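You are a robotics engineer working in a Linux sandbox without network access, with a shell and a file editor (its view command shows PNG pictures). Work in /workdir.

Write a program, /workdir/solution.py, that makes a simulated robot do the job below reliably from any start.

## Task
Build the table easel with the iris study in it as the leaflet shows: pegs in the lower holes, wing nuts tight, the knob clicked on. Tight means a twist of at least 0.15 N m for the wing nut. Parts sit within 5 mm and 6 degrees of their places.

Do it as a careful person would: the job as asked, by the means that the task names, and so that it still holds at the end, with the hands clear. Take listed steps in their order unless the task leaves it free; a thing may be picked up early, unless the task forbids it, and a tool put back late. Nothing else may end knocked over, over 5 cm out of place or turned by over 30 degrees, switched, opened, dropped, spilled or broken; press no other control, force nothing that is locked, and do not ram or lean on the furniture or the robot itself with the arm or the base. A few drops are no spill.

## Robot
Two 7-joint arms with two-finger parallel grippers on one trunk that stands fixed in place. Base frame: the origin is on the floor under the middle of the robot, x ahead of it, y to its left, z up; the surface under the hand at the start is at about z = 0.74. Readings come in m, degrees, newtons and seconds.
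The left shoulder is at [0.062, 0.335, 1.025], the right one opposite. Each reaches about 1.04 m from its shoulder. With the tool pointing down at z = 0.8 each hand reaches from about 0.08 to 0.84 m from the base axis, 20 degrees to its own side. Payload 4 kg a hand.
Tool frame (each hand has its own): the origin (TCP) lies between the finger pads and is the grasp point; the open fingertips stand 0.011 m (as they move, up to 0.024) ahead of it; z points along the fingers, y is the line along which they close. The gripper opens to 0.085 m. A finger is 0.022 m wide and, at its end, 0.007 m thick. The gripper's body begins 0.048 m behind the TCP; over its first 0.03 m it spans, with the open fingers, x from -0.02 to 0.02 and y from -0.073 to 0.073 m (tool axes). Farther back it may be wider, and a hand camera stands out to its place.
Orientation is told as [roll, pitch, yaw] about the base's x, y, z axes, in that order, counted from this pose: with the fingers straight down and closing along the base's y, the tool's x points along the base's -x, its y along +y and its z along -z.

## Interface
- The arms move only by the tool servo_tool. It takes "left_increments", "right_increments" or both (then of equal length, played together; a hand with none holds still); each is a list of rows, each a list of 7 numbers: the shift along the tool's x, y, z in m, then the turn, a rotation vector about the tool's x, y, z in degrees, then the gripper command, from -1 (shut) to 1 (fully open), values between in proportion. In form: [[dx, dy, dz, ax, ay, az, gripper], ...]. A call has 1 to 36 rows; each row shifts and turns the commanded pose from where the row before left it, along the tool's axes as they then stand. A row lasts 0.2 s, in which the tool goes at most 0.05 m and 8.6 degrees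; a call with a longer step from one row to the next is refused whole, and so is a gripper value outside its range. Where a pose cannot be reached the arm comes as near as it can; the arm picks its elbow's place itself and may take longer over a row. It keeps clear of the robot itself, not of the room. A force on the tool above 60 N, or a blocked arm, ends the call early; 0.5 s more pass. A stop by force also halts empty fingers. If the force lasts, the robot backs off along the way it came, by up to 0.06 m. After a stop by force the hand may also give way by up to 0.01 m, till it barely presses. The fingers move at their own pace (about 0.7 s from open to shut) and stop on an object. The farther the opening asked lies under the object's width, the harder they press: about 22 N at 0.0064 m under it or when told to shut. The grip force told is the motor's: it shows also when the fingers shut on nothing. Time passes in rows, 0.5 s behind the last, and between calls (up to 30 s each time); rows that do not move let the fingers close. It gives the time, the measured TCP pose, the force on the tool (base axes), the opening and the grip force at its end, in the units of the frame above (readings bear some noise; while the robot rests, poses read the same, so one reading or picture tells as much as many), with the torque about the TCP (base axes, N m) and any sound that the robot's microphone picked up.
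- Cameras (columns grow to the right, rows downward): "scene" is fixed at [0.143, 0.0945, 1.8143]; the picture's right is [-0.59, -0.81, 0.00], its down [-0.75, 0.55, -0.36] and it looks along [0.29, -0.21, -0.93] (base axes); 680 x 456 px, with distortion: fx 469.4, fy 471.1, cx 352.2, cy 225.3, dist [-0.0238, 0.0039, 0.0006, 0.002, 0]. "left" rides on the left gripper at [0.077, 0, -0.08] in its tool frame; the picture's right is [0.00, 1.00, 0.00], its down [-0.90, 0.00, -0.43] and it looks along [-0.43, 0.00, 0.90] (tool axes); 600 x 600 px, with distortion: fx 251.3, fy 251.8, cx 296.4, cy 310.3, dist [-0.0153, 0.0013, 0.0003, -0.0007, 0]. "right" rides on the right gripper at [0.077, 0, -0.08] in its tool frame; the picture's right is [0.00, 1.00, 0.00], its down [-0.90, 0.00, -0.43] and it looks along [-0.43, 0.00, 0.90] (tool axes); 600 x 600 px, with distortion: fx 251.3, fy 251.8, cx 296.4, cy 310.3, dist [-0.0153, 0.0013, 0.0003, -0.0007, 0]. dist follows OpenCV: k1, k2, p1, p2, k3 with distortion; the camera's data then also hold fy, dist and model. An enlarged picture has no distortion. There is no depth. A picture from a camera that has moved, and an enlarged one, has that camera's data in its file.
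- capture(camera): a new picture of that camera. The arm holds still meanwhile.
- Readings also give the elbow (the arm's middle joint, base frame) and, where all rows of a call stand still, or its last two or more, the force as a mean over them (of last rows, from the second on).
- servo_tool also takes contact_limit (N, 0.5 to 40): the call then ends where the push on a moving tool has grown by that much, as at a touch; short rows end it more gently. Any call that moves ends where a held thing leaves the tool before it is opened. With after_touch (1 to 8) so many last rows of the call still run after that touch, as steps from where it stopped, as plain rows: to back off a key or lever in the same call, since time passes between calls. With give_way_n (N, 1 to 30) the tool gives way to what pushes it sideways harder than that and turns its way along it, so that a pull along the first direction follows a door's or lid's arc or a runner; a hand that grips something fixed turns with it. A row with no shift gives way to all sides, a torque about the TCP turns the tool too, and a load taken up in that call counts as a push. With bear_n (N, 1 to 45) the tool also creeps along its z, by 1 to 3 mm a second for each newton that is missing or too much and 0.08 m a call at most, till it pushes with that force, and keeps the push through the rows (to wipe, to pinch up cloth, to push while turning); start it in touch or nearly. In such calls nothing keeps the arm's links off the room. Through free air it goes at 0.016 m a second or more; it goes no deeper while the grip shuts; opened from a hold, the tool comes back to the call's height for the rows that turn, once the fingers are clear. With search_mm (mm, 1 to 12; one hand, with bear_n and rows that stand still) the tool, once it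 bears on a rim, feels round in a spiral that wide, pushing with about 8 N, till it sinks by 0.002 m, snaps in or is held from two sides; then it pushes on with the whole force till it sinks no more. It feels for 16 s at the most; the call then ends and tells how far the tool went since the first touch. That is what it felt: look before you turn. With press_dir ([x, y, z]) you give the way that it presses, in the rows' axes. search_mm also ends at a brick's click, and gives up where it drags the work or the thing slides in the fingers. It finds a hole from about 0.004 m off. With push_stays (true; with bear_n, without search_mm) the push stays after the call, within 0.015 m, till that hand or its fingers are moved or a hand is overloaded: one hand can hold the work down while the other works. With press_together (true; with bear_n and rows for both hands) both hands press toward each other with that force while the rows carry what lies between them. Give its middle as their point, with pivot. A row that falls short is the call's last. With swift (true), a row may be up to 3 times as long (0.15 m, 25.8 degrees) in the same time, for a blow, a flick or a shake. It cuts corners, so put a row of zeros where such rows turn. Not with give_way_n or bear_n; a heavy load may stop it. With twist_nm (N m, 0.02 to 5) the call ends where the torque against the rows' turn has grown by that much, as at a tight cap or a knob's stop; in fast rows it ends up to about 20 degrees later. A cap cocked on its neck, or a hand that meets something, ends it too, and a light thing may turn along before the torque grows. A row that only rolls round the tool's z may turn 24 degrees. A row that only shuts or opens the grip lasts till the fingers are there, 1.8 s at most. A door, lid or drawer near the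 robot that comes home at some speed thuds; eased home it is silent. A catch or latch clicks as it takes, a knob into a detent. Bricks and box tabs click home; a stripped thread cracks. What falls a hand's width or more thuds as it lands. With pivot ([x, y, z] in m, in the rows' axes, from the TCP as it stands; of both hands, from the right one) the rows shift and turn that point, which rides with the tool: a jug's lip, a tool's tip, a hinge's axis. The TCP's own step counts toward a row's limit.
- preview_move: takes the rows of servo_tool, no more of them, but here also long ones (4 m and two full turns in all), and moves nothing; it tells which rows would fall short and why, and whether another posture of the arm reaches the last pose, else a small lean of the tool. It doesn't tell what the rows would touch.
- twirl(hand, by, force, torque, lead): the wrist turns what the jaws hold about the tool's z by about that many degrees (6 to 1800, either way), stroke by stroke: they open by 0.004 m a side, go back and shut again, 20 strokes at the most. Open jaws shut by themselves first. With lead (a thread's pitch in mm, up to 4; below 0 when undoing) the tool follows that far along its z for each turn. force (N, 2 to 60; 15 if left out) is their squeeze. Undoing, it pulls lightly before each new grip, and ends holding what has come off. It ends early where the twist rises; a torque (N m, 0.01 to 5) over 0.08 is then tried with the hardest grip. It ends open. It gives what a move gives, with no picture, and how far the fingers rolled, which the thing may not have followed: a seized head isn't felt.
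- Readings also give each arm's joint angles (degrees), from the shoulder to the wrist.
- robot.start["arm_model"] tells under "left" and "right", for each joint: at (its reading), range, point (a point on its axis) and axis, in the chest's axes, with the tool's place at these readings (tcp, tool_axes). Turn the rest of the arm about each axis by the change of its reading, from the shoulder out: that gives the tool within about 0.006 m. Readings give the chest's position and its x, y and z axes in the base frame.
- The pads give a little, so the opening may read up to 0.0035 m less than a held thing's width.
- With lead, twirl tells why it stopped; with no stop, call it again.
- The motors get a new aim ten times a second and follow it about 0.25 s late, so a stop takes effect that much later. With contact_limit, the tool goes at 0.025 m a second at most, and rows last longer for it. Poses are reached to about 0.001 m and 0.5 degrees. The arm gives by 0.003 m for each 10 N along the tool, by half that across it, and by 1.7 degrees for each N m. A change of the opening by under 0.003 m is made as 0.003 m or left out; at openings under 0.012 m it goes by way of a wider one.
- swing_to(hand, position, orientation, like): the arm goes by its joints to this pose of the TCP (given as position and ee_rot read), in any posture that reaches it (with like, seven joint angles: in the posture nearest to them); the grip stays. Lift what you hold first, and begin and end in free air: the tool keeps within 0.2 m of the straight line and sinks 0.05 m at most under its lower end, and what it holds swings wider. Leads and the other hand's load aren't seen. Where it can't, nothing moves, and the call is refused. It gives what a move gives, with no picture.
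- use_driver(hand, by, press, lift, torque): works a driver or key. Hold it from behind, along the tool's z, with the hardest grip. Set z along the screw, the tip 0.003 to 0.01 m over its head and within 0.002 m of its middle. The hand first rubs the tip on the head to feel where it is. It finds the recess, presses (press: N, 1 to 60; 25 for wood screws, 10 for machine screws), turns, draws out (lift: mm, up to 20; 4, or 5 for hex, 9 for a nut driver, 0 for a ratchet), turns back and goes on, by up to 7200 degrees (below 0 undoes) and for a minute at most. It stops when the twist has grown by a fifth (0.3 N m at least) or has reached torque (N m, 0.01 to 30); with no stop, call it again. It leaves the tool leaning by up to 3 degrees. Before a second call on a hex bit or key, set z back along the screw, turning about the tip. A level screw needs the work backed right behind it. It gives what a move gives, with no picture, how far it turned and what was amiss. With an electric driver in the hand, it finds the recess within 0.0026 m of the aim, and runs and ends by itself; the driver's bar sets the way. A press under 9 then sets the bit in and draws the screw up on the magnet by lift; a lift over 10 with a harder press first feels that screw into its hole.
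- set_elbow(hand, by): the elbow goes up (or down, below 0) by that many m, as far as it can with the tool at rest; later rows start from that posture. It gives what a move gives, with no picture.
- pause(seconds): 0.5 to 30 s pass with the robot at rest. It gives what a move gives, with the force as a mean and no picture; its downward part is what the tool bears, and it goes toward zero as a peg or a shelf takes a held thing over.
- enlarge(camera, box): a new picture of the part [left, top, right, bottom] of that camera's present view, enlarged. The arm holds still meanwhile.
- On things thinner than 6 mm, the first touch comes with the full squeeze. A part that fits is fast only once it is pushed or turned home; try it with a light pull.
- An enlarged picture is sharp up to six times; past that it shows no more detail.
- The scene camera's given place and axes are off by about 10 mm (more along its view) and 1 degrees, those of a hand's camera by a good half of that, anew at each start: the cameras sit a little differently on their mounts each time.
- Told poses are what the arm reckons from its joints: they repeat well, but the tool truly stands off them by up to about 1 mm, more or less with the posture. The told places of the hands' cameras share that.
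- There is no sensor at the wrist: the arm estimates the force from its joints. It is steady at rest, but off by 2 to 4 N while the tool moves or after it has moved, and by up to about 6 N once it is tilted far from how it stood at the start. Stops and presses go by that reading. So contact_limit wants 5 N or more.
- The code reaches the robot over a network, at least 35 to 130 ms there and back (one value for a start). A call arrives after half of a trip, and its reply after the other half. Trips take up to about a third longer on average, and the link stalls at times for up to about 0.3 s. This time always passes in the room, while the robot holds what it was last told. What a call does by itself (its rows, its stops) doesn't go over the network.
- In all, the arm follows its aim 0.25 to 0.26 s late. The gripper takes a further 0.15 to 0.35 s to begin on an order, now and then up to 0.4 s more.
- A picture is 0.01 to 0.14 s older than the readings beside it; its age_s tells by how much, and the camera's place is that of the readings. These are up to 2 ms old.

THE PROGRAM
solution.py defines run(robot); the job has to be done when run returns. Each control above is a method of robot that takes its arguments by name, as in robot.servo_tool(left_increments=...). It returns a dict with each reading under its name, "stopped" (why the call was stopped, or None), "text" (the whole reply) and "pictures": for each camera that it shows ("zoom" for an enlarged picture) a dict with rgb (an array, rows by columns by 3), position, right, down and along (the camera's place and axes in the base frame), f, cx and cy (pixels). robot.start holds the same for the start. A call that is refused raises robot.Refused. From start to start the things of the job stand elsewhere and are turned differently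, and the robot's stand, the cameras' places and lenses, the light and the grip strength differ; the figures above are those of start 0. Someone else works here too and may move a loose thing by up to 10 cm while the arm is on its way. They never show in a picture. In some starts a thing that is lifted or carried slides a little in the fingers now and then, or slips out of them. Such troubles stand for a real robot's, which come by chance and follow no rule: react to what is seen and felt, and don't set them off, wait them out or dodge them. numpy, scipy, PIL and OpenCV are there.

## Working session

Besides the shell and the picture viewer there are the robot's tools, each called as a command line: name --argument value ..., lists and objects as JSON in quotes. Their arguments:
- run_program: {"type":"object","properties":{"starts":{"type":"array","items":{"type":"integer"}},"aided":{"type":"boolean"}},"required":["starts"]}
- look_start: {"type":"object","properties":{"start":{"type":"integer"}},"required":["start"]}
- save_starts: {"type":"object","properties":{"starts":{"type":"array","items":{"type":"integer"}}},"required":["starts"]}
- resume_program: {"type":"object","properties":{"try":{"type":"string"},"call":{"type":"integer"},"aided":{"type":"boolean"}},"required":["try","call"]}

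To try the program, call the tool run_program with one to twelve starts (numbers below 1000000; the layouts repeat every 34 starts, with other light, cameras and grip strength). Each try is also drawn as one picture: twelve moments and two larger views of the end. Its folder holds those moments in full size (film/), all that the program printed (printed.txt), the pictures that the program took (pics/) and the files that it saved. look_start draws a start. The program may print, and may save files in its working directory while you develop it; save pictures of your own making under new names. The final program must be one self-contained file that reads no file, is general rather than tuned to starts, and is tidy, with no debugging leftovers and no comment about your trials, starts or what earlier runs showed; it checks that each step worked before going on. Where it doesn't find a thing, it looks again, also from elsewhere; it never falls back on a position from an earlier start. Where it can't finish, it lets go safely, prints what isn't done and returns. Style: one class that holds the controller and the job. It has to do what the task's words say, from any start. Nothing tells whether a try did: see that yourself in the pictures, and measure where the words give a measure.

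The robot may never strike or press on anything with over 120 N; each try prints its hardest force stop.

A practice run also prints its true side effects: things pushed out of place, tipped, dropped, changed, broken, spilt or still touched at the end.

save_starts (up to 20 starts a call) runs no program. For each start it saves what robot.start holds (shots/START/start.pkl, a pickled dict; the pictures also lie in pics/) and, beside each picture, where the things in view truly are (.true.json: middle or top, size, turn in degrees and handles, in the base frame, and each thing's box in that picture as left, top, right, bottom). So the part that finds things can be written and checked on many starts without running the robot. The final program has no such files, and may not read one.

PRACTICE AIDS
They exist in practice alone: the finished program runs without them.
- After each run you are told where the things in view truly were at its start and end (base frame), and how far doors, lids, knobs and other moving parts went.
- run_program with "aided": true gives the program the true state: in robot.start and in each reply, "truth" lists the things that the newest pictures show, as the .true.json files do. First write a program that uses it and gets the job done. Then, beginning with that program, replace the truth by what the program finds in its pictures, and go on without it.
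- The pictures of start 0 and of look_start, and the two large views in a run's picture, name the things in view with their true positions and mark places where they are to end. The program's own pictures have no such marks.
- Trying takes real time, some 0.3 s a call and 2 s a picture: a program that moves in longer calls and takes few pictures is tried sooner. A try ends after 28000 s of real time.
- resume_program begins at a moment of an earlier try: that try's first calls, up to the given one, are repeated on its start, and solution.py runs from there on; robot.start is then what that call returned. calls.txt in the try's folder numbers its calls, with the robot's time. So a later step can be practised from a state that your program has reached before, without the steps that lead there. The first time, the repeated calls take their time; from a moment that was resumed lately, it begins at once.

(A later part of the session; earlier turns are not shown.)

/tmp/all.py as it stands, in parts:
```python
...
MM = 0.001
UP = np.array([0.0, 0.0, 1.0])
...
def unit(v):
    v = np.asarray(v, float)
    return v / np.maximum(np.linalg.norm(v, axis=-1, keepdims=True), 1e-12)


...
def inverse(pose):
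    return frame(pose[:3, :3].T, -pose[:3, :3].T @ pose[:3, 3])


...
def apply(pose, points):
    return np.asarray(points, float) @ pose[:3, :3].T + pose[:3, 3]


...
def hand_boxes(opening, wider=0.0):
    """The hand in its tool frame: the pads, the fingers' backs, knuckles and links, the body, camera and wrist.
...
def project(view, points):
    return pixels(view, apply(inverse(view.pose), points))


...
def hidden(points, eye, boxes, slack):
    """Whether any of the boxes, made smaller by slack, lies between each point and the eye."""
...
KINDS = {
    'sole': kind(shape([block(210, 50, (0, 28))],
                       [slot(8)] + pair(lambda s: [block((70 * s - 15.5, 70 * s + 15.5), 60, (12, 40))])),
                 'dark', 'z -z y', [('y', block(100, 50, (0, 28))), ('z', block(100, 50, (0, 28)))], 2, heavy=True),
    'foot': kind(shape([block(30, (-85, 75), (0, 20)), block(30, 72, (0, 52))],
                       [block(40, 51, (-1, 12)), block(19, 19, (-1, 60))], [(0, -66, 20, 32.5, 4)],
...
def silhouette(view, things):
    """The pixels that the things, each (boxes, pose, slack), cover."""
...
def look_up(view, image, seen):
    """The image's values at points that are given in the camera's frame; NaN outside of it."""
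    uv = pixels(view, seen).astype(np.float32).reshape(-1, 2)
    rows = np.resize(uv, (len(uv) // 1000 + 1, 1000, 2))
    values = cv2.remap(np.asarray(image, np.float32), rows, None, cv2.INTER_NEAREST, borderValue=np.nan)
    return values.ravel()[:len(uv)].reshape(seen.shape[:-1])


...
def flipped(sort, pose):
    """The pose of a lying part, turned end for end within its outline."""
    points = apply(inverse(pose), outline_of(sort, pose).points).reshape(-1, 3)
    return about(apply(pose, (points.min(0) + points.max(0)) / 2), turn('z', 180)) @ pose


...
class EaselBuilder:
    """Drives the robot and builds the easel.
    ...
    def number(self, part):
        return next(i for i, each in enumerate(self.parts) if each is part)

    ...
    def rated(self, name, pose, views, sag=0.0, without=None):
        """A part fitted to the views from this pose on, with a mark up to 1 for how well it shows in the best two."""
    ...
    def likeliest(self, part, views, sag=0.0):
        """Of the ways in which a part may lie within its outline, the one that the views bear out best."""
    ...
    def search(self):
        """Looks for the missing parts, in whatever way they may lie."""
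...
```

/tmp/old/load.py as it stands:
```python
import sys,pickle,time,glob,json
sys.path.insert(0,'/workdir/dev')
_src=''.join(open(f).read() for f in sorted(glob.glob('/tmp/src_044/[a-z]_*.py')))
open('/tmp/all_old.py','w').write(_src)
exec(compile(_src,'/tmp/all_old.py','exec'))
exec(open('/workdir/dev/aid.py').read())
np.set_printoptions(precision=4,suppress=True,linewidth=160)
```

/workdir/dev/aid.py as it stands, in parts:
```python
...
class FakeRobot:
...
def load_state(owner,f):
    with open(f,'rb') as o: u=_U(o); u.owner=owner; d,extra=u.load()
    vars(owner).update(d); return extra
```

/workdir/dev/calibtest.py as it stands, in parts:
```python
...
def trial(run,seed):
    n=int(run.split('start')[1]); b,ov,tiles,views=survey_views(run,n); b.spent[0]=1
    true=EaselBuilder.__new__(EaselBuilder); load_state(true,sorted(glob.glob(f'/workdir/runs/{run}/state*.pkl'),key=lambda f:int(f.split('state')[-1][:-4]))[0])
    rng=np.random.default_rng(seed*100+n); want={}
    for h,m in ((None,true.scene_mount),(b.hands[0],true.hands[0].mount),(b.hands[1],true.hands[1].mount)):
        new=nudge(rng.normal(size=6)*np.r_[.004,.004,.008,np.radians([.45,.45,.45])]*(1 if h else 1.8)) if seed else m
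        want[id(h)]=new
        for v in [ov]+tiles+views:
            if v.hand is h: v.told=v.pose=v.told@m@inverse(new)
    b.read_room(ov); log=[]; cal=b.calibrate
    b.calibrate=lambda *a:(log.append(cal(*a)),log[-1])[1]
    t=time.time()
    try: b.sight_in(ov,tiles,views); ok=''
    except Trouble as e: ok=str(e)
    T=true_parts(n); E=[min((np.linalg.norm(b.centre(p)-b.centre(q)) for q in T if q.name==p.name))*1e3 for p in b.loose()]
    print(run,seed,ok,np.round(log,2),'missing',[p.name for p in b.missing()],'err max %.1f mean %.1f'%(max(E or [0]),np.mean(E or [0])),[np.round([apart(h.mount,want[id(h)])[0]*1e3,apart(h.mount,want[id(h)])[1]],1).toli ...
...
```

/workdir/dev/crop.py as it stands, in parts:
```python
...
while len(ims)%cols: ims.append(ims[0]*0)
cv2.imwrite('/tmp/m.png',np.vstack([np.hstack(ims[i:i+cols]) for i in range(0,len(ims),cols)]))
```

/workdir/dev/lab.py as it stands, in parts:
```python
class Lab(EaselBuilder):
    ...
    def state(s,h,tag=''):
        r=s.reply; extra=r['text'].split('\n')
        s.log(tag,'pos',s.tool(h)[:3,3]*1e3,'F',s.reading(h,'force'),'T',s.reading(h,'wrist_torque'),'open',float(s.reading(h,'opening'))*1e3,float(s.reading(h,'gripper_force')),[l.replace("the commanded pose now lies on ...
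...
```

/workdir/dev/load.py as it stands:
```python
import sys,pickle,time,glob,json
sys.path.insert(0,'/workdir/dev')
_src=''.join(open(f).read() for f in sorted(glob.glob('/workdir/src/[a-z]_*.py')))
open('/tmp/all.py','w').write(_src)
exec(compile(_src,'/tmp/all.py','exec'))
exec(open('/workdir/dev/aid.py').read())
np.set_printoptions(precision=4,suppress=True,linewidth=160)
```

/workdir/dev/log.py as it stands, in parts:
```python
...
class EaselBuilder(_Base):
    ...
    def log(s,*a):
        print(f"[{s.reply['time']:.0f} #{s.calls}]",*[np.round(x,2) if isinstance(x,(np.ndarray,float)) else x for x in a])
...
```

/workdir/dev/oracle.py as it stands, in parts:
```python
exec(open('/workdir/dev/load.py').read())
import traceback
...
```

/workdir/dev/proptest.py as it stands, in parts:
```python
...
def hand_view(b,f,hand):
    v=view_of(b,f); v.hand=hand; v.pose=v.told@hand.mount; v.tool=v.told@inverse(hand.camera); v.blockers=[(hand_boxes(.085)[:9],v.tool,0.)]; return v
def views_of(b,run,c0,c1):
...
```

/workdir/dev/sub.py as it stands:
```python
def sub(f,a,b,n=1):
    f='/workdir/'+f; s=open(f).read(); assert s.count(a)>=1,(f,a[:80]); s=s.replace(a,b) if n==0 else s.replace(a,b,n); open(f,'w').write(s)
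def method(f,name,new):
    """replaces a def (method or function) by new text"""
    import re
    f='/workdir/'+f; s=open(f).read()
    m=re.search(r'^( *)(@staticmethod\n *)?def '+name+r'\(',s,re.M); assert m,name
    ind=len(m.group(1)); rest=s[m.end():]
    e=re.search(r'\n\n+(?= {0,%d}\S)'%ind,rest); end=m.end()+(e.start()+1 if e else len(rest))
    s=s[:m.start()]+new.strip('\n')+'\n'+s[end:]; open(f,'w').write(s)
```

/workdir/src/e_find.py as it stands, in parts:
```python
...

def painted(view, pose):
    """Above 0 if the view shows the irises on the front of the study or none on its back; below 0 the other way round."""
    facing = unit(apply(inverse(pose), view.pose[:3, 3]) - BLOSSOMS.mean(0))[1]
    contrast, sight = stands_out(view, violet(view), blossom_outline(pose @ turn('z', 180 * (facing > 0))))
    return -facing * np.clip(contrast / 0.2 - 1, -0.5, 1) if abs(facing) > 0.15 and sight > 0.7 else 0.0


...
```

```bash
cd /workdir; cat src/c_vision.py; cat src/p_look.py
```

```text
# ---------------------------------------------------------------- pictures

def make_view(picture, camera):
    """A picture without distortion, with its camera's told pose."""
    image = picture['rgb']
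    f, centre = float(picture['f']), np.array([picture['cx'], picture['cy']], float)
    if picture.get('dist') is not None:
        lens = np.array([[f, 0, centre[0]], [0, picture.get('fy', f), centre[1]], [0, 0, 1]])
        ideal = np.array([[f, 0, centre[0]], [0, f, centre[1]], [0, 0, 1]])
        image = cv2.undistort(image, lens, np.asarray(picture['dist'], float), None, ideal)
    axes = np.stack([picture['right'], picture['down'], picture['along']], 1)
    told = frame(Rotation.from_matrix(axes).as_matrix(), picture['position'])
    return Record(camera=camera, image=image, f=f, centre=centre, told=told, pose=told,
                  size=np.array(image.shape[1::-1]), blockers=[], maps={})


def pixels(view, seen):
    """Pixels of points that are given in the camera's frame."""
    return view.centre + view.f * seen[..., :2] / np.maximum(seen[..., 2:], 1e-3)


def project(view, points):
    return pixels(view, apply(inverse(view.pose), points))


def on_plane(view, uv, height):
    uv = np.asarray(uv, float)
    rays = np.concatenate([(uv - view.centre) / view.f, np.ones(uv.shape[:-1] + (1,))], -1) @ view.pose[:3, :3].T
    return view.pose[:3, 3] + rays * ((height - view.pose[2, 3]) / np.minimum(rays[..., 2:], -1e-6))


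def hidden(points, eye, boxes, slack):
    """Whether any of the boxes, made smaller by slack, lies between each point and the eye."""
    if not len(boxes) or not len(points):
        return np.zeros(len(points), bool)
    way = eye - points
    way = np.where(np.abs(way) < 1e-9, 1e-9, way)[:, None]
    a = (boxes[:, :, 0] + slack - points[:, None]) / way
    b = (boxes[:, :, 1] - slack - points[:, None]) / way
    enter, leave = np.minimum(a, b).max(2), np.maximum(a, b).min(2)
    return ((enter < leave) & (leave > 0) & (enter < 1)).any(1)


def edge_table(form, eye):
    """The shape's edges and the outlines of its rods as seen from the eye, fillets allowed for."""
    start, end, first, second = form.start, form.end, form.first, form.second
    sight = unit(eye - (start + end) / 2)
    a, b = (first * sight).sum(1), (second * sight).sum(1)
    facing = np.where(form.convex, np.maximum(a, b) > 0.03, np.minimum(a, b) > 0.03)
    outline = form.convex & (np.minimum(a, b) <= 0)
    facing &= form.sharp | outline
    out = unit(np.cross(end - start, sight))
    out *= np.sign((out * (first + second)).sum(1))[:, None]
    offset = form.radius[:, None] * (np.where(outline[:, None], out, unit(first + second)) - first - second)
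    start, end = start + offset, end + offset
    for x, y, z0, z1, radius in form.rods:
        to = (eye - (x, y, 0)) * (1, 1, 0)
        near = min(radius / max(np.linalg.norm(to), 1e-6), 1.0)
        for side in (-1, 1):
            normal = near * unit(to) + side * np.sqrt(1 - near ** 2) * np.cross(UP, unit(to))
            start = np.vstack([start, (x, y, z0) + radius * normal])
            end = np.vstack([end, (x, y, z1) + radius * normal])
            facing, outline, out = np.append(facing, near < 0.5), np.append(outline, True), np.vstack([out, normal])
    return start, end, facing, outline, out


def edge_samples(view, form, pose, others=(), gap=7.0):
    """Points on the edges of a shape that the view shows; others are (boxes, pose, slack) in the way."""
    to_camera = inverse(view.pose) @ pose
    eye = inverse(to_camera)[:3, 3]
    start, end, facing, outline, out = edge_table(form, eye)
    depth = np.maximum(np.minimum(apply(to_camera, start)[:, 2], apply(to_camera, end)[:, 2]), 0.05)
    across = np.linalg.norm(np.cross(end - start, unit(eye - (start + end) / 2)), axis=1)
    spread = np.cumsum(np.minimum(view.f * across / depth / gap, 150) * facing)
    count = np.diff(np.floor(spread + 0.5), prepend=0).astype(int)
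    edge = np.repeat(np.arange(len(start)), count)
    share = (np.arange(len(edge)) - np.repeat(np.cumsum(count) - count, count) + 0.5) / np.maximum(count[edge], 1)
    points = start[edge] + share[:, None] * (end - start)[edge]
    seen = apply(to_camera, points)
    uv = pixels(view, seen)
    keep = (seen[:, 2] > 0.02) & (uv > 4).all(1) & (uv < view.size - 5).all(1)
    keep[keep] = ~hidden(points[keep] + 0.0015 * unit(eye - points[keep]), eye, form.solids,
                         0.0001 + 0.4 * form.radius.max())
    for boxes, place, slack in (*others, *view.blockers):
        into = inverse(place) @ pose
        keep[keep] = ~hidden(apply(into, points[keep]), apply(into, eye), boxes, slack)
    edge, points, uv = edge[keep], points[keep], uv[keep]
    along = unit(pixels(view, apply(to_camera, points + 1e-4 * unit(end - start)[edge])) - uv)
    normal = along[:, ::-1] * (1, -1)
    normal *= np.where(((pixels(view, apply(to_camera, points + 1e-4 * out[edge])) - uv) * normal).sum(1) < 0,
                       -1, 1)[:, None]
    return Record(points=points, uv=uv, normal=normal, edge=edge, share=share[keep], outline=outline[edge])


def slopes(view):
    """The picture's gradients along its columns and rows, with the dark tones stretched."""
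    if not hasattr(view, 'slopes'):
        image = cv2.GaussianBlur(view.image.astype(np.float32), (0, 0), 0.7)
        image = 255 * ((image + 12) / 267) ** 0.75
        view.slopes = [cv2.Scharr(image, cv2.CV_32F, *d, scale=1 / 32) for d in ((1, 0), (0, 1))]
    return view.slopes


def edge_profiles(view, samples, reach):
    """How strong an edge the picture shows at each step across each sample."""
    steps = np.arange(-reach - 1, reach + 2)
    along = samples.normal[:, ::-1] * (-1, 1)
    total = np.zeros((2, len(along), len(steps), 3), np.float32)
    for side in (-1.5, 0, 1.5):
        at = ((samples.uv + side * along)[:, None] + steps[:, None] * samples.normal[:, None]).astype(np.float32)
        for k, slope in enumerate(slopes(view)):
            total[k] += cv2.remap(slope, at[..., 0], at[..., 1], cv2.INTER_LINEAR) / 3
    across, lengthwise = (np.linalg.norm(total[0] * d[:, None, :1] + total[1] * d[:, None, 1:], axis=2)
                          for d in (samples.normal, along))
    return steps, across, lengthwise


def edge_matches(view, samples, reach, keep=3):
    """For each sample the offsets and strengths of the best picture edges within reach pixels."""
    steps, across, lengthwise = edge_profiles(view, samples, reach)
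    before, here, after = across[:, :-2], across[:, 1:-1], across[:, 2:]
    peak = (here > before) & (here >= after) & (here > 2.5) & (here > 2 * lengthwise[:, 1:-1])
    offset = steps[1:-1] + 0.5 * (before - after) / np.minimum(before - 2 * here + after, -1e-6) * peak
    strength = peak * here / (here + 8)
    best = np.argsort(-strength * np.exp(-0.5 * (offset / reach) ** 2), 1)[:, :keep]
    return np.take_along_axis(offset, best, 1), np.take_along_axis(strength, best, 1)


def fit(arrange, spread, reaches, others, start=None):
    """Fits numbers with the given spreads (or covariance), so that the shapes' edges lie on the pictures' edges.

    arrange(numbers) lists (key, view, camera pose, shape, pose). reaches are the search widths,
    in pixels, of the rounds. The result holds the numbers, their uncertainty and, for each
    listed sight, the number of samples and the share of them that found an edge.
    """
    spread = np.linalg.cholesky(spread) if np.ndim(spread) == 2 else np.diag(spread)
    numbers = np.zeros(len(spread)) if start is None else np.linalg.solve(spread, start)
    information, support = np.eye(len(spread)), []

    def in_camera(x):
        return [inverse(camera) @ pose for _, _, camera, _, pose in arrange(spread @ x)]

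    for reach in reaches:
        sights, now = arrange(spread @ numbers), in_camera(numbers)
        probes = [in_camera(numbers + 1e-3 * e) for e in np.eye(len(spread))]
        rows, offsets, strengths, weights, owners = [], [], [], [], []
        for i, (key, view, camera, form, pose) in enumerate(sights):
            view.pose = camera
            samples = edge_samples(view, form, pose, others(key, view))
            if len(samples.uv) < 6:
                continue
            row = np.zeros((len(samples.uv), len(spread)))
            for k, probe in enumerate(probes):
                if np.abs(probe[i] - now[i]).max() > 1e-13:
                    row[:, k] = ((pixels(view, apply(probe[i], samples.points)) - samples.uv)
                                 * samples.normal).sum(1) / 1e-3
            offset, strength = edge_matches(view, samples, int(np.ceil(reach)))
            rows.append(row)
            offsets.append(offset)
            strengths.append(strength)
            weights.append(1 / (1 + np.bincount(samples.edge)[samples.edge] / 8))
            owners.append(np.full(len(row), i))
        if not rows:
            support = [(0, 0.0)] * len(sights)
            break
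        rows, offsets, strengths, weights, owners = map(np.concatenate, (rows, offsets, strengths, weights, owners))
        step = np.zeros(len(spread))
        for width in np.maximum(reach * np.array([0.6, 0.45, 0.35, 0.25, 0.2, 0.2]), 0.7):
            miss = offsets - (rows @ step)[:, None]
            belief = strengths / (1 + (miss / width) ** 2) ** 2
            pick = belief.argmax(1)[:, None]
            weight = weights * np.take_along_axis(belief, pick, 1)[:, 0] / width ** 2
            information = rows.T @ (rows * weight[:, None]) + np.eye(len(spread))
            step = np.linalg.solve(information, rows.T @ (weight * np.take_along_axis(offsets, pick, 1)[:, 0]) - numbers)
        numbers = numbers + step
        found = ((np.abs(offsets - (rows @ step)[:, None]) < 1.5) & (strengths > 0)).any(1)
        support = [(int((owners == i).sum()), float(found[owners == i].mean()) if (owners == i).any() else 0.0)
                   for i in range(len(sights))]
    cover = spread @ np.linalg.inv(information) @ spread.T
    count = sum(n for n, _ in support)
    return Record(numbers=spread @ numbers, cover=cover, error=np.sqrt(np.diag(cover)), support=support, count=count,
                  share=sum(n * s for n, s in support) / max(count, 1))

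    # ------------------------------------------------------------ measuring in pictures

    def picture(self, hand, points=None, margin=12):
        """A new view from a hand's camera (from the scene camera for no hand), enlarged round the points."""
        lens = hand.lens if hand else self.scene
        mount = hand.mount if hand else self.scene_mount
        lens.pose = (self.tool(hand) @ hand.camera if hand else lens.told) @ mount
        size = lens.size
        if points is not None:
            uv = np.clip(project(lens, points), 0, size - 1)
            share = float(np.clip(((np.ptp(uv, axis=0) + 2 * margin) / size).max(), 1 / 5, 1))
        if points is None or share > 0.9:
            view = make_view(self.call('capture', camera=lens.camera)['pictures'][lens.camera], lens.camera)
        else:
            low = np.clip((uv.min(0) + uv.max(0) - share * size) / 2, 0, size * (1 - share))
            box = np.concatenate([low, low + share * size]).astype(int).tolist()
            view = make_view(self.call('enlarge', camera=lens.camera, box=box)['pictures']['zoom'], lens.camera)
        view.hand, view.pose = hand, view.told @ mount
        if hand:
            hand.pictures += 1
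            hand.camera = between(hand.camera, inverse(self.tool(hand)) @ view.told, 1 / hand.pictures)
            view.tool = view.told @ inverse(hand.camera)
        view.blockers = [(CHEST[None], np.eye(4), 0.0)]
        for each in self.hands:
            boxes = hand_boxes(float(self.reading(each, 'opening')))
            view.blockers += ([(boxes[:9], self.tool(each), 0.0)] if each is hand
                              else as_blockers(self.arm_boxes(each), -0.008))
        return view

    def adjust(self, views, groups, reach, cover=None, without=None):
        """Fits groups of parts to the views; each group is (parts, pivot, spreads in mm and degrees).

        The result tells the new poses, and for each part how many samples were in sight and matched.
        reach is how far off, in metres, the parts may appear at first. Where the easel is among the
        parts, it also tells how the other views lie to the first.
        """
        parts = list({id(part): part for members, _, _ in groups for part in members}.values())
        astray = len(views) - 1 if self.done and any(part is self.parts[0] for part in parts) else 0
        spreads = np.array([spread for _, _, spread in groups] + [CAMERA_PLAY] * astray) * ([MM] * 3 + [np.pi / 180] * 3)
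        free, starts = spreads > 0, [view.pose for view in views]
        pivots = [(pivot, inverse(pivot)) for _, pivot, _ in groups]
        poses, eyes = {}, list(starts)

        def arrange(numbers):
            sixes = np.zeros(spreads.shape)
            sixes[free] = numbers
            poses.update({id(part): part.pose for part in parts})
            for (members, _, _), (pivot, back), six in list(zip(groups, pivots, sixes))[::-1]:
                motion = pivot @ nudge(six) @ back
                poses.update({id(part): motion @ poses[id(part)] for part in members})
            eyes[1:1 + astray] = [start @ nudge(six) for start, six in zip(starts[1:], sixes[len(groups):])]
            return [(part, view, eye, part.sort.form, poses[id(part)]) for view, eye in zip(views, eyes) for part in parts]

        def others(part, _):
            return [(each.sort.form.solids, poses.get(id(each), each.pose), -0.0004) for each in self.parts
                    if each is not part and each is not without and each.pose is not None
                    and np.linalg.norm(each.pose[:3, 3] - part.pose[:3, 3]) < 0.35]

        near = np.median([np.linalg.norm(self.centre(part) - starts[0][:3, 3]) for part in parts])
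        widest = float(np.clip(reach * views[0].f / near, 3, 30))
        prior, count = np.diag(spreads[free] ** 2), free[:len(groups)].sum()
        prior[:count, :count] += 0 if cover is None else cover
        result = fit(arrange, prior, [r for r in (widest, widest / 2, widest / 4) if r > 3] + [3, 2], others)
        sights = arrange(result.numbers)
        for view, start in zip(views, starts):
            view.pose = start
        result.poses, result.eyes = {key: rigid(pose) for key, pose in poses.items()}, list(zip(views, eyes))
        result.score, result.cover = result.count * (result.share - 0.4), result.cover[:count, :count]
        result.seen = {id(part): (0, 0.0) for part in parts}
        for (part, *_), (count, share) in zip(sights, result.support):
            before = result.seen[id(part)]
            result.seen[id(part)] = (before[0] + count, (before[0] * before[1] + count * share) / max(before[0] + count, 1))
        return result

    def accept(self, result):
        """Takes over the poses that a fit has found."""
        for part in self.parts:
            part.pose = result.poses.get(id(part), part.pose)
        for view, eye in result.eyes:
            view.pose = eye
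        if self.done:
            self.site = self.parts[0].pose

    def refit(self, views, parts, pivot, spread, starts, reach):
        """Fits a rigid group of parts from where it is thought to be and from other starts, and keeps what fits best."""
        homes, best = [part.pose for part in parts], None
        for start in [np.eye(4), *starts]:
            for part, home in zip(parts, homes):
                part.pose = pivot @ start @ inverse(pivot) @ home
            result = self.adjust(views, [(parts, pivot @ start, spread)], reach)
            if best is None or result.score > best.score + 3 + 0.1 * abs(best.score):
                best = result
        self.accept(best)
        return best

    def find_easel(self, view, point):
        """Fits the easel to a view; it may have been shoved a little, or turned about a point."""
        for far in (1, 2, 3):
            starts = [start for side in (-far, far)
                      for start in (shift(x=0.005 * side), shift(y=0.005 * side), turn('z', 3.3 * side))]
            result = self.refit([view], self.built(), frame(self.site[:3, :3], point), (3, 3, 1, 0, 0, 2), starts, 0.005)
            if result.count <= 40 or result.share > 0.65:
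                return
        if result.share < 0.4:
            raise Trouble('the easel is not where it was')
```

```bash
cd /workdir; grep -h "look mast" runs/04[5-9]_start*/printed.txt runs/050_start*/printed.txt | wc -l; grep "look mast" runs/050_start*/printed.txt | cut -c10-200 | sed 's/printed.txt://' | head -50; cat dev/aid.py | head -80
```

```text
99
start77/[1308 #689]   look mast mark 0.85 True share 0.91 scores [80, 78] up [1. 0. 0.] moved [-0.62 -0.07] 0.03 true 
start78/[1069 #590]   look mast mark 0.81 True share 0.92 scores [80, 79] up [ 1.  0. -0.] moved [0.89 0.35] 0.03 true 
start80/[1008 #587]   look mast mark 0.98 True share 0.97 scores [80, 80] up [1. 0. 0.] moved [0.65 0.16] 0.08 true 
start80/[1028 #598]   look mast mark 0.93 True share 0.88 scores [75, 77] up [1. 0. 0.] moved [-0.1   1.32] 0.08 true 
start80/[1215 #721]   look mast mark 0.95 True share 0.92 scores [81, 85] up [1. 0. 0.] moved [-1.13 -0.37] 0.16 true 
start80/[1276 #747]   look mast mark 0.94 True share 0.9 scores [77, 81] up [ 1. -0. -0.] moved [0.16 0.78] 0.0 true 
start80/[1473 #869]   look mast mark 0.98 True share 0.97 scores [74, 85] up [1. 0. 0.] moved [-1.73 -1.71] 0.02 true 
start80/[1628 #931]   look mast mark 0.98 True share 0.97 scores [79, 80] up [1. 0. 0.] moved [ 0.22 -1.2 ] 0.07 true 
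start81/[963 #539]   look mast mark 0.82 True share 0.95 scores [111, 110] up [ 1. -0. -0.] moved [-0.82  0.79] 0.14 true 
start81/[980 #551]   look mast mark 0.88 True share 0.96 scores [112, 110] up [ 1. -0.  0.] moved [0.81 0.55] 0.18 true 
start81/[993 #554]   look mast mark 0.66 True share 0.93 scores [81, 77] up [ 1. -0.  0.] moved [0.23 1.42] 0.04 true 
start82/[448 #316]   look mast mark 0.94 True share 1.0 scores [128, 128] up [ 1. -0.  0.] moved [-0.83  1.04] 0.59 true 
start82/[465 #329]   look mast mark 0.93 True share 0.99 scores [123, 123] up [1. 0. 0.] moved [ 1.95 -1.01] 0.08 true 
start82/[1096 #659]   look mast mark 0.83 True share 0.92 scores [82, 82] up [1. 0. 0.] moved [-0.89  0.58] 0.03 true 
start82/[1328 #801]   look mast mark 0.59 True share 0.73 scores [62, 61, 62, 64, 61, 63] up [1. 0. 0.] moved [0.41 0.49] 0.02 true 
start82/[1724 #951]   look mast mark 0.51 True share 0.63 scores [33, -11, -12, 33, 34, 36] up [1. 0. 0.] moved [-0.54 -0.65] 0.03 true 
start82/[1750 #963]   look mast mark 0.97 True share 0.96 scores [119, 117] up [ 1.  0. -0.] moved [0.54 0.37] 0.01 true 
start82/[1772 #976]   look mast mark 0.85 True share 0.93 scores [110, 108] up [ 1. -0.  0.] moved [ 0.16 -0.11] 0.24 true 
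start82/[1785 #979]   look mast mark 0.85 True share 0.91 scores [78, 81] up [ 1.  0. -0.] moved [-0.21 -1.11] 0.03 true 
start82/[1984 #1102]   look mast mark 0.93 True share 0.98 scores [70, 80] up [ 1. -0.  0.] moved [ 0.15 -0.61] 0.02 true 
start82/[2046 #1124]   look mast mark 0.7 True share 0.94 scores [85, 79] up [ 1. -0.  0.] moved [0.2  0.19] 0.05 true 
start84/[1454 #857]   look mast mark 0.79 True share 0.89 scores [75, 77] up [1. 0. 0.] moved [-0.86  0.19] 0.03 true 
start86/[965 #522]   look mast mark 0.84 True share 0.91 scores [80, 80] up [1. 0. 0.] moved [0.38 0.75] 0.08 true 
start87/[1028 #580]   look mast mark 0.74 True share 0.9 scores [77, 79] up [1. 0. 0.] moved [ 1.83 -0.54] 0.3 true 

# ---- dev aids
import json,pickle,time,os
TRUE_NAMES={'weighted easel sole':'sole','easel foot':'foot','easel upright':'upright','ledge peg':'peg','picture ledge':'ledge','top rail':'rail','easel mast':'mast','iris study':'study','picture clamp':'clamp','brush trough':'trough','wing nut':'nut','mast knob':'knob'}
def true_things(s):
    t={}
    for c in ('scene','left','right'):
        for k in json.load(open(f'/workdir/shots/{s}/pics/000_{c}.true.json'))['things']:
            t[(k['name'],tuple(k['centre']))]=k
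    return list(t.values())
def true_pose(k):
    n=TRUE_NAMES[k['name']]; R=turn('z',k['yaw'])
    if k['tilt']>45: R=R@(turn('y',-90) if n=='mast' else turn('x',-90 if n=='upright' else 90))
    T=R.copy(); T[:3,3]=np.array(k['centre'])-R[:3,:3]@KINDS[n].form.middle
    T[2,3]+=.74+.006*(n=='study')-apply(T,corners(KINDS[n].form.bounds))[:,2].min()
    return n,T
def true_parts(s):
    return [Record(name=n,sort=KINDS[n],pose=T,step=None) for n,T in map(true_pose,true_things(s))]
class FakeRobot:
    class Refused(Exception): pass
    def __init__(s,n): s.start=pickle.load(open(f'/workdir/shots/{n}/start.pkl','rb'))
def tdesc(T):
    return f"({T[0,3]:.3f},{T[1,3]:.3f},{T[2,3]:.3f}) tilt {np.degrees(np.arccos(np.clip(-T[2,2],-1,1))):.0f} dir {heading(T[:3,2]):.0f} camup {T[2,0]:.1f}"
def draw_fit(view,items,result=None,label=''):
    im=view.image[:,:,::-1].copy()
    for form,T,oth in items:
        s=edge_samples(view,form,T,oth,gap=5)
        if not len(s.uv): continue
        off,st=edge_matches(view,s,2); ok=((np.abs(off)<1.5)&(st>0)).any(1)
        for u,k in zip(s.uv,ok): cv2.circle(im,tuple(np.round(u*16).astype(int)),14,(0,255,0) if k else (255,0,255),-1,cv2.LINE_AA,4)
    cv2.putText(im,label,(4,im.shape[0]-6),0,.5,(0,255,255),1)
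    return im
class _P(pickle.Pickler):
    def persistent_id(s,o):
        if type(o) is Record:
            for k,v in KINDS.items():
                if o is v: return ('kind',k)
                if o is v.form: return ('form',k)
            for i,v in enumerate(LEAFLET):
                if o is v: return ('step',i)
        if o is s.owner: return ('self',0)
class _U(pickle.Unpickler):
    def persistent_load(s,p): return {'kind':lambda k:KINDS[k],'form':lambda k:KINDS[k].form,'step':lambda i:LEAFLET[i],'self':lambda _:s.owner}[p[0]](p[1])
def dump_state(owner,f,extra=None):
    d={k:v for k,v in vars(owner).items() if k not in('robot','reply')}; d['reply']={k:v for k,v in owner.reply.items() if k not in('pictures','truth')}
    for v in [d.get('scene')]+[h.lens for h in d['hands']]:
        if hasattr(v,'slopes'): del v.slopes
    with open(f,'wb') as o: p=_P(o); p.owner=owner; p.dump((d,extra))
def load_state(owner,f):
    with open(f,'rb') as o: u=_U(o); u.owner=owner; d,extra=u.load()
    vars(owner).update(d); return extra
```

```bash
cd /workdir; export OMP_NUM_THREADS=1; mkdir -p /tmp/mast; cat > dev/mastset.py <<'E'
import sys; _a=sys.argv; sys.argv=['x']
exec(open('/workdir/dev/proptest.py').read().split("CASES=")[0])
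import re
runs=sorted(glob.glob('/workdir/runs/04[5-9]_start*')+glob.glob('/workdir/runs/050_start*'))
for rd in runs[int(_a[1])::2]:
    run=rd.split('/')[-1]
    if not os.path.exists(rd+'/printed.txt'): continue
    states=sorted(int(re.search(r'state(\d+)',f)[1]) for f in glob.glob(rd+'/state*.pkl'))
    txt=open(rd+'/printed.txt').read()
    for m in re.finditer(r'#(\d+)\]   look mast',txt):
        c=int(m[1]); hand=re.findall(r'PLAN \S+ mast (\w+)',txt[:m.start()])
        if not hand: continue
        best=None
        for n in ([x for x in states if x<c][-1:]+[x for x in states if x>=c][:1]):
            b=EaselBuilder(FakeRobot(int(run.split('start')[1])%34))
            try: load_state(b,f'{rd}/state{n}.pkl')
            except Exception as e: print(run,n,e); continue
            part=next(p for p in b.parts if p.name=='mast')
            if part.pose is None or b.number(part)<b.done: continue
            sh=views_of(b,run,c,c)
            if not sh: continue
            h=b.hands[hand[-1]=='right']; v=hand_view(b,sh[0][1],h); v.blockers=[(hand_boxes(.03)[:9],v.tool,0.)]
            try: g=b.likeliest(part,[v])
            except Exception as e: print(run,c,repr(e)); continue
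            if best is None or g.score>best[0].score: best=g,v,[(q.sort.form.solids,q.pose,-.0004) for q in b.parts if q is not part and q.pose is not None],b,part
        if best and best[0].share>.6 and best[0].score>15:
            g,v,oth,b,part=best; g2=b.rated('mast',flipped(g.sort,g.pose),[v],0,part)
            v.hand=None; v.maps={}; del v.slopes
            pickle.dump((vars(v),g.pose,g2.pose,oth),open(f'/tmp/mast/{run}_{c}.pkl','wb')); print(run,c,round(g.score),round(g2.score),flush=True)
E
(python3 dev/mastset.py 0 > /tmp/ms0.txt 2>&1 &  python3 dev/mastset.py 1 > /tmp/ms1.txt 2>&1; wait); cat /tmp/ms0.txt /tmp/ms1.txt | wc -l; tail -n 3 /tmp/ms0.txt /tmp/ms1.txt; ls /tmp/mast | wc -l
```

```text
50
==> /tmp/ms0.txt <==
050_start82 659 82 82
050_start84 857 47 44
050_start86 522 31 32

==> /tmp/ms1.txt <==
050_start81 551 114 110
050_start81 554 81 77
050_start87 580 77 79
50
```

```bash
cd /workdir; export OMP_NUM_THREADS=1; cat /tmp/ms0.txt /tmp/ms1.txt | tr '\n' ';'; cat > dev/mastview.py <<'E'
exec(open('/workdir/dev/load.py').read())
ims=[]
for f in sorted(glob.glob('/tmp/mast/*.pkl')):
    d,p,q,oth=pickle.load(open(f,'rb')); v=Record(**d); row=[]
    for T in (p,q):
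        c=apply(T,(0,0,.250)); u=project(v,c); r=.018*v.f/apply(inverse(v.pose),c)[2]
        w=project(v,apply(T,(0,0,.26)))-u; a=np.degrees(np.arctan2(w[1],w[0]))+90
        M=cv2.getRotationMatrix2D(tuple(map(float,u)),a,45/r); M[:,2]+=45-u
        im=cv2.warpAffine(v.image[:,:,::-1],M,(90,90),flags=cv2.INTER_CUBIC); row.append(im)
    im=np.hstack(row+[np.full((90,6,3),255,np.uint8)]); cv2.putText(im,f.split('start')[1][:-4]+' %.1f'%(r/18),(2,86),0,.35,(0,255,255),1); ims.append(im)
while len(ims)%7: ims.append(ims[0]*0)
cv2.imwrite('/tmp/m.png',np.vstack([np.hstack(ims[i:i+7]) for i in range(0,len(ims),7)]))
E
python3 dev/mastview.py
```

```text
045_start10 621 81 76;045_start7 46 76 74;045_start7 58 75 74;045_start7 544 88 85;046_start20 599 79 78;046_start24 713 33 33;046_start26 625 78 76;046_start28 577 82 81;048_start66 618 147 147;048_start66 630 138 138;048_start66 632 72 71;050_start80 587 56 59;050_start80 598 51 53;050_start80 747 52 51;050_start80 931 53 53;050_start82 316 128 128;050_start82 329 123 123;050_start82 659 82 82;050_start84 857 47 44;050_start86 522 31 32;045_start12 597 79 79;045_start12 672 80 79;045_start12 682 79 78;045_start15 625 75 75;045_start5 321 58 57;045_start5 335 56 56;045_start5 787 16 16;045_start9 800 81 79;045_start9 877 82 81;045_start9 886 82 79;045_start9 963 80 77;045_start9 972 83 80;046_start21 656 80 79;046_start23 581 80 77;046_start25 573 79 80;046_start29 544 80 80;048_start69 603 82 82;048_start71 655 79 79;048_start71 823 64 69;048_start71 863 33 37;048_start71 890 94 98;048_start71 892 67 68;048_start75 305 93 91;048_start75 317 98 95;048_start75 552 84 81;050_start77 689 29 30;050_start81 539 111 110;050_start81 551 114 110;050_start81 554 81 77;050_start87 580 77 79;
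```

View /tmp/m.png

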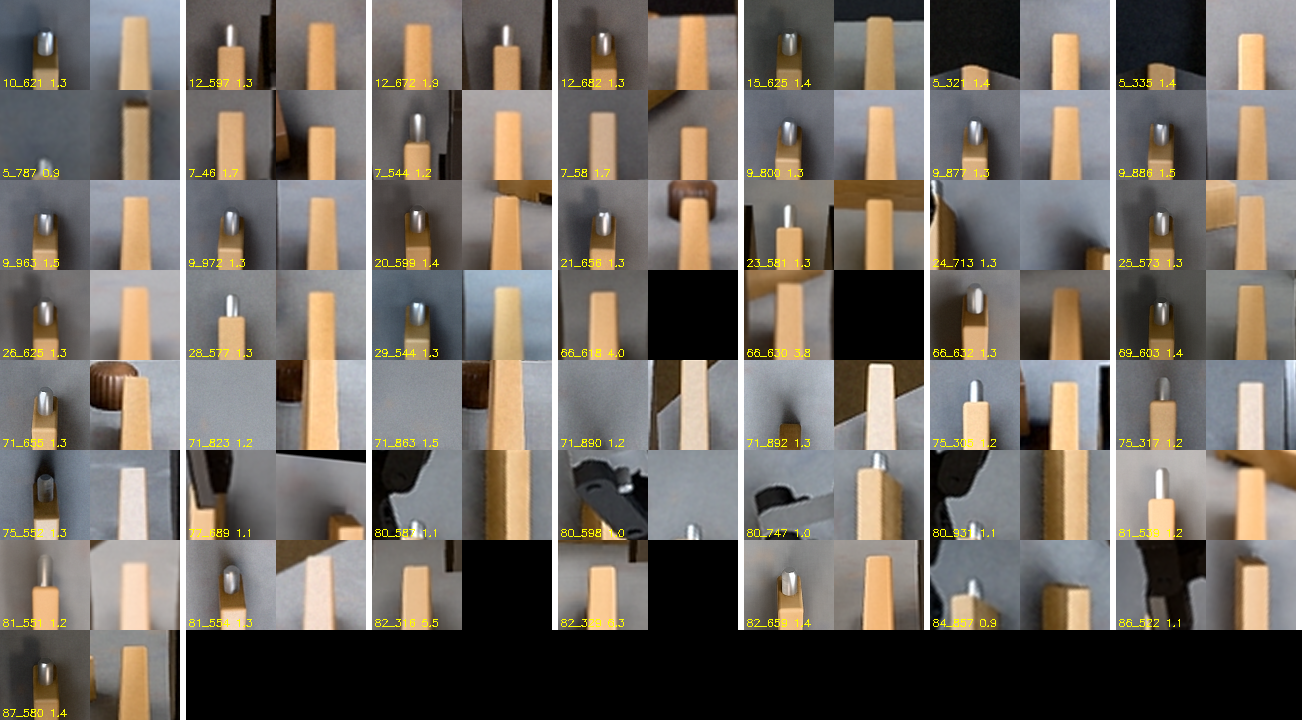

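```bash
cd /workdir; export OMP_NUM_THREADS=1; python3 - <<'E'
exec(open('/workdir/dev/sub.py').read())
sub('e_find','''def painted(view, pose):''','''def pinned(view, pose):
    """Up to 1 for each end of a mast in this pose where a view shows its pin or none as it should, down to -1 where not."""
    to_camera, verdict = inverse(view.pose) @ pose, 0.0
    eye, body = inverse(to_camera)[:3, 3], KINDS['mast'].form.solids[:1]
    tones = np.log(cv2.GaussianBlur(view.image.astype(np.float32), (0, 0), 0.6) + 20)
    tones[silhouette(view, view.blockers)] = np.nan
    for sign, end in ((1, body[0, 2, 1]), (-1, body[0, 2, 0])):
        axis = np.outer(end + sign * np.arange(2, 9) * MM, UP)
        axis = axis[~hidden(axis - sign * MM * UP, eye, body, 0.0)]
        points = axis[:, None] + np.linspace(-0.0044, 0.0044, 11)[:, None] * unit(np.cross(UP, eye - axis))[:, None]
        rows = np.stack([look_up(view, tones[..., k], apply(to_camera, points)) for k in (0, 2)])
        inner, beside = rows[..., 2:-2], rows[..., [0, -1]]
        apart = np.maximum(inner.max(2) - beside.max(2), beside.min(2) - inner.min(2)).max(0)
        verdict += sign * np.nansum(np.clip(apart / 0.15 - 1, -1, 1)) / 7
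    return verdict


def painted(view, pose):''')
E
grep -n "solids" src/*.py | head -8
sed -i 's/h=b.hands\[hand\[-1\]==.right.\]; v=hand_view(b,sh\[0\]\[1\],h);/h=b.hands[sh[0][2].count("right")>0]; v=hand_view(b,sh[0][1],h);/' dev/mastset.py; grep -m3 "enlarge" runs/050_start80/calls.txt; sed -n '/^587 /p' runs/050_start80/calls.txt
```

```text
src/a_geom.py:141:    solids, left = [], filled.copy()
src/a_geom.py:153:        solids.append([(grid[a][low[a]], grid[a][high[a]]) for a in range(3)])
src/a_geom.py:154:    return [np.array(s) for s in solids], edges
src/a_geom.py:183:    solids, edges = carve(blocks, cuts) if blocks else ([], [])
src/a_geom.py:193:                  radius=np.array(radii), rods=rods, solids=np.array(solids + inside), hull=hull,
src/a_geom.py:194:                  body=np.array([*solids, *around, *extra]),
src/c_vision.py:84:    keep[keep] = ~hidden(points[keep] + 0.0015 * unit(eye - points[keep]), eye, form.solids,
src/p_look.py:56:            return [(each.sort.form.solids, poses.get(id(each), each.pose), -0.0004) for each in self.parts
4 5.5 s enlarge
5 5.6 s enlarge
6 5.7 s enlarge
587 1008.2 s enlargeTraceback (most recent call last):
  File "<stdin>", line 2, in <module>
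  File "<string>", line 2, in sub
FileNotFoundError: [Errno 2] No such file or directory: '/workdir/e_find'
```

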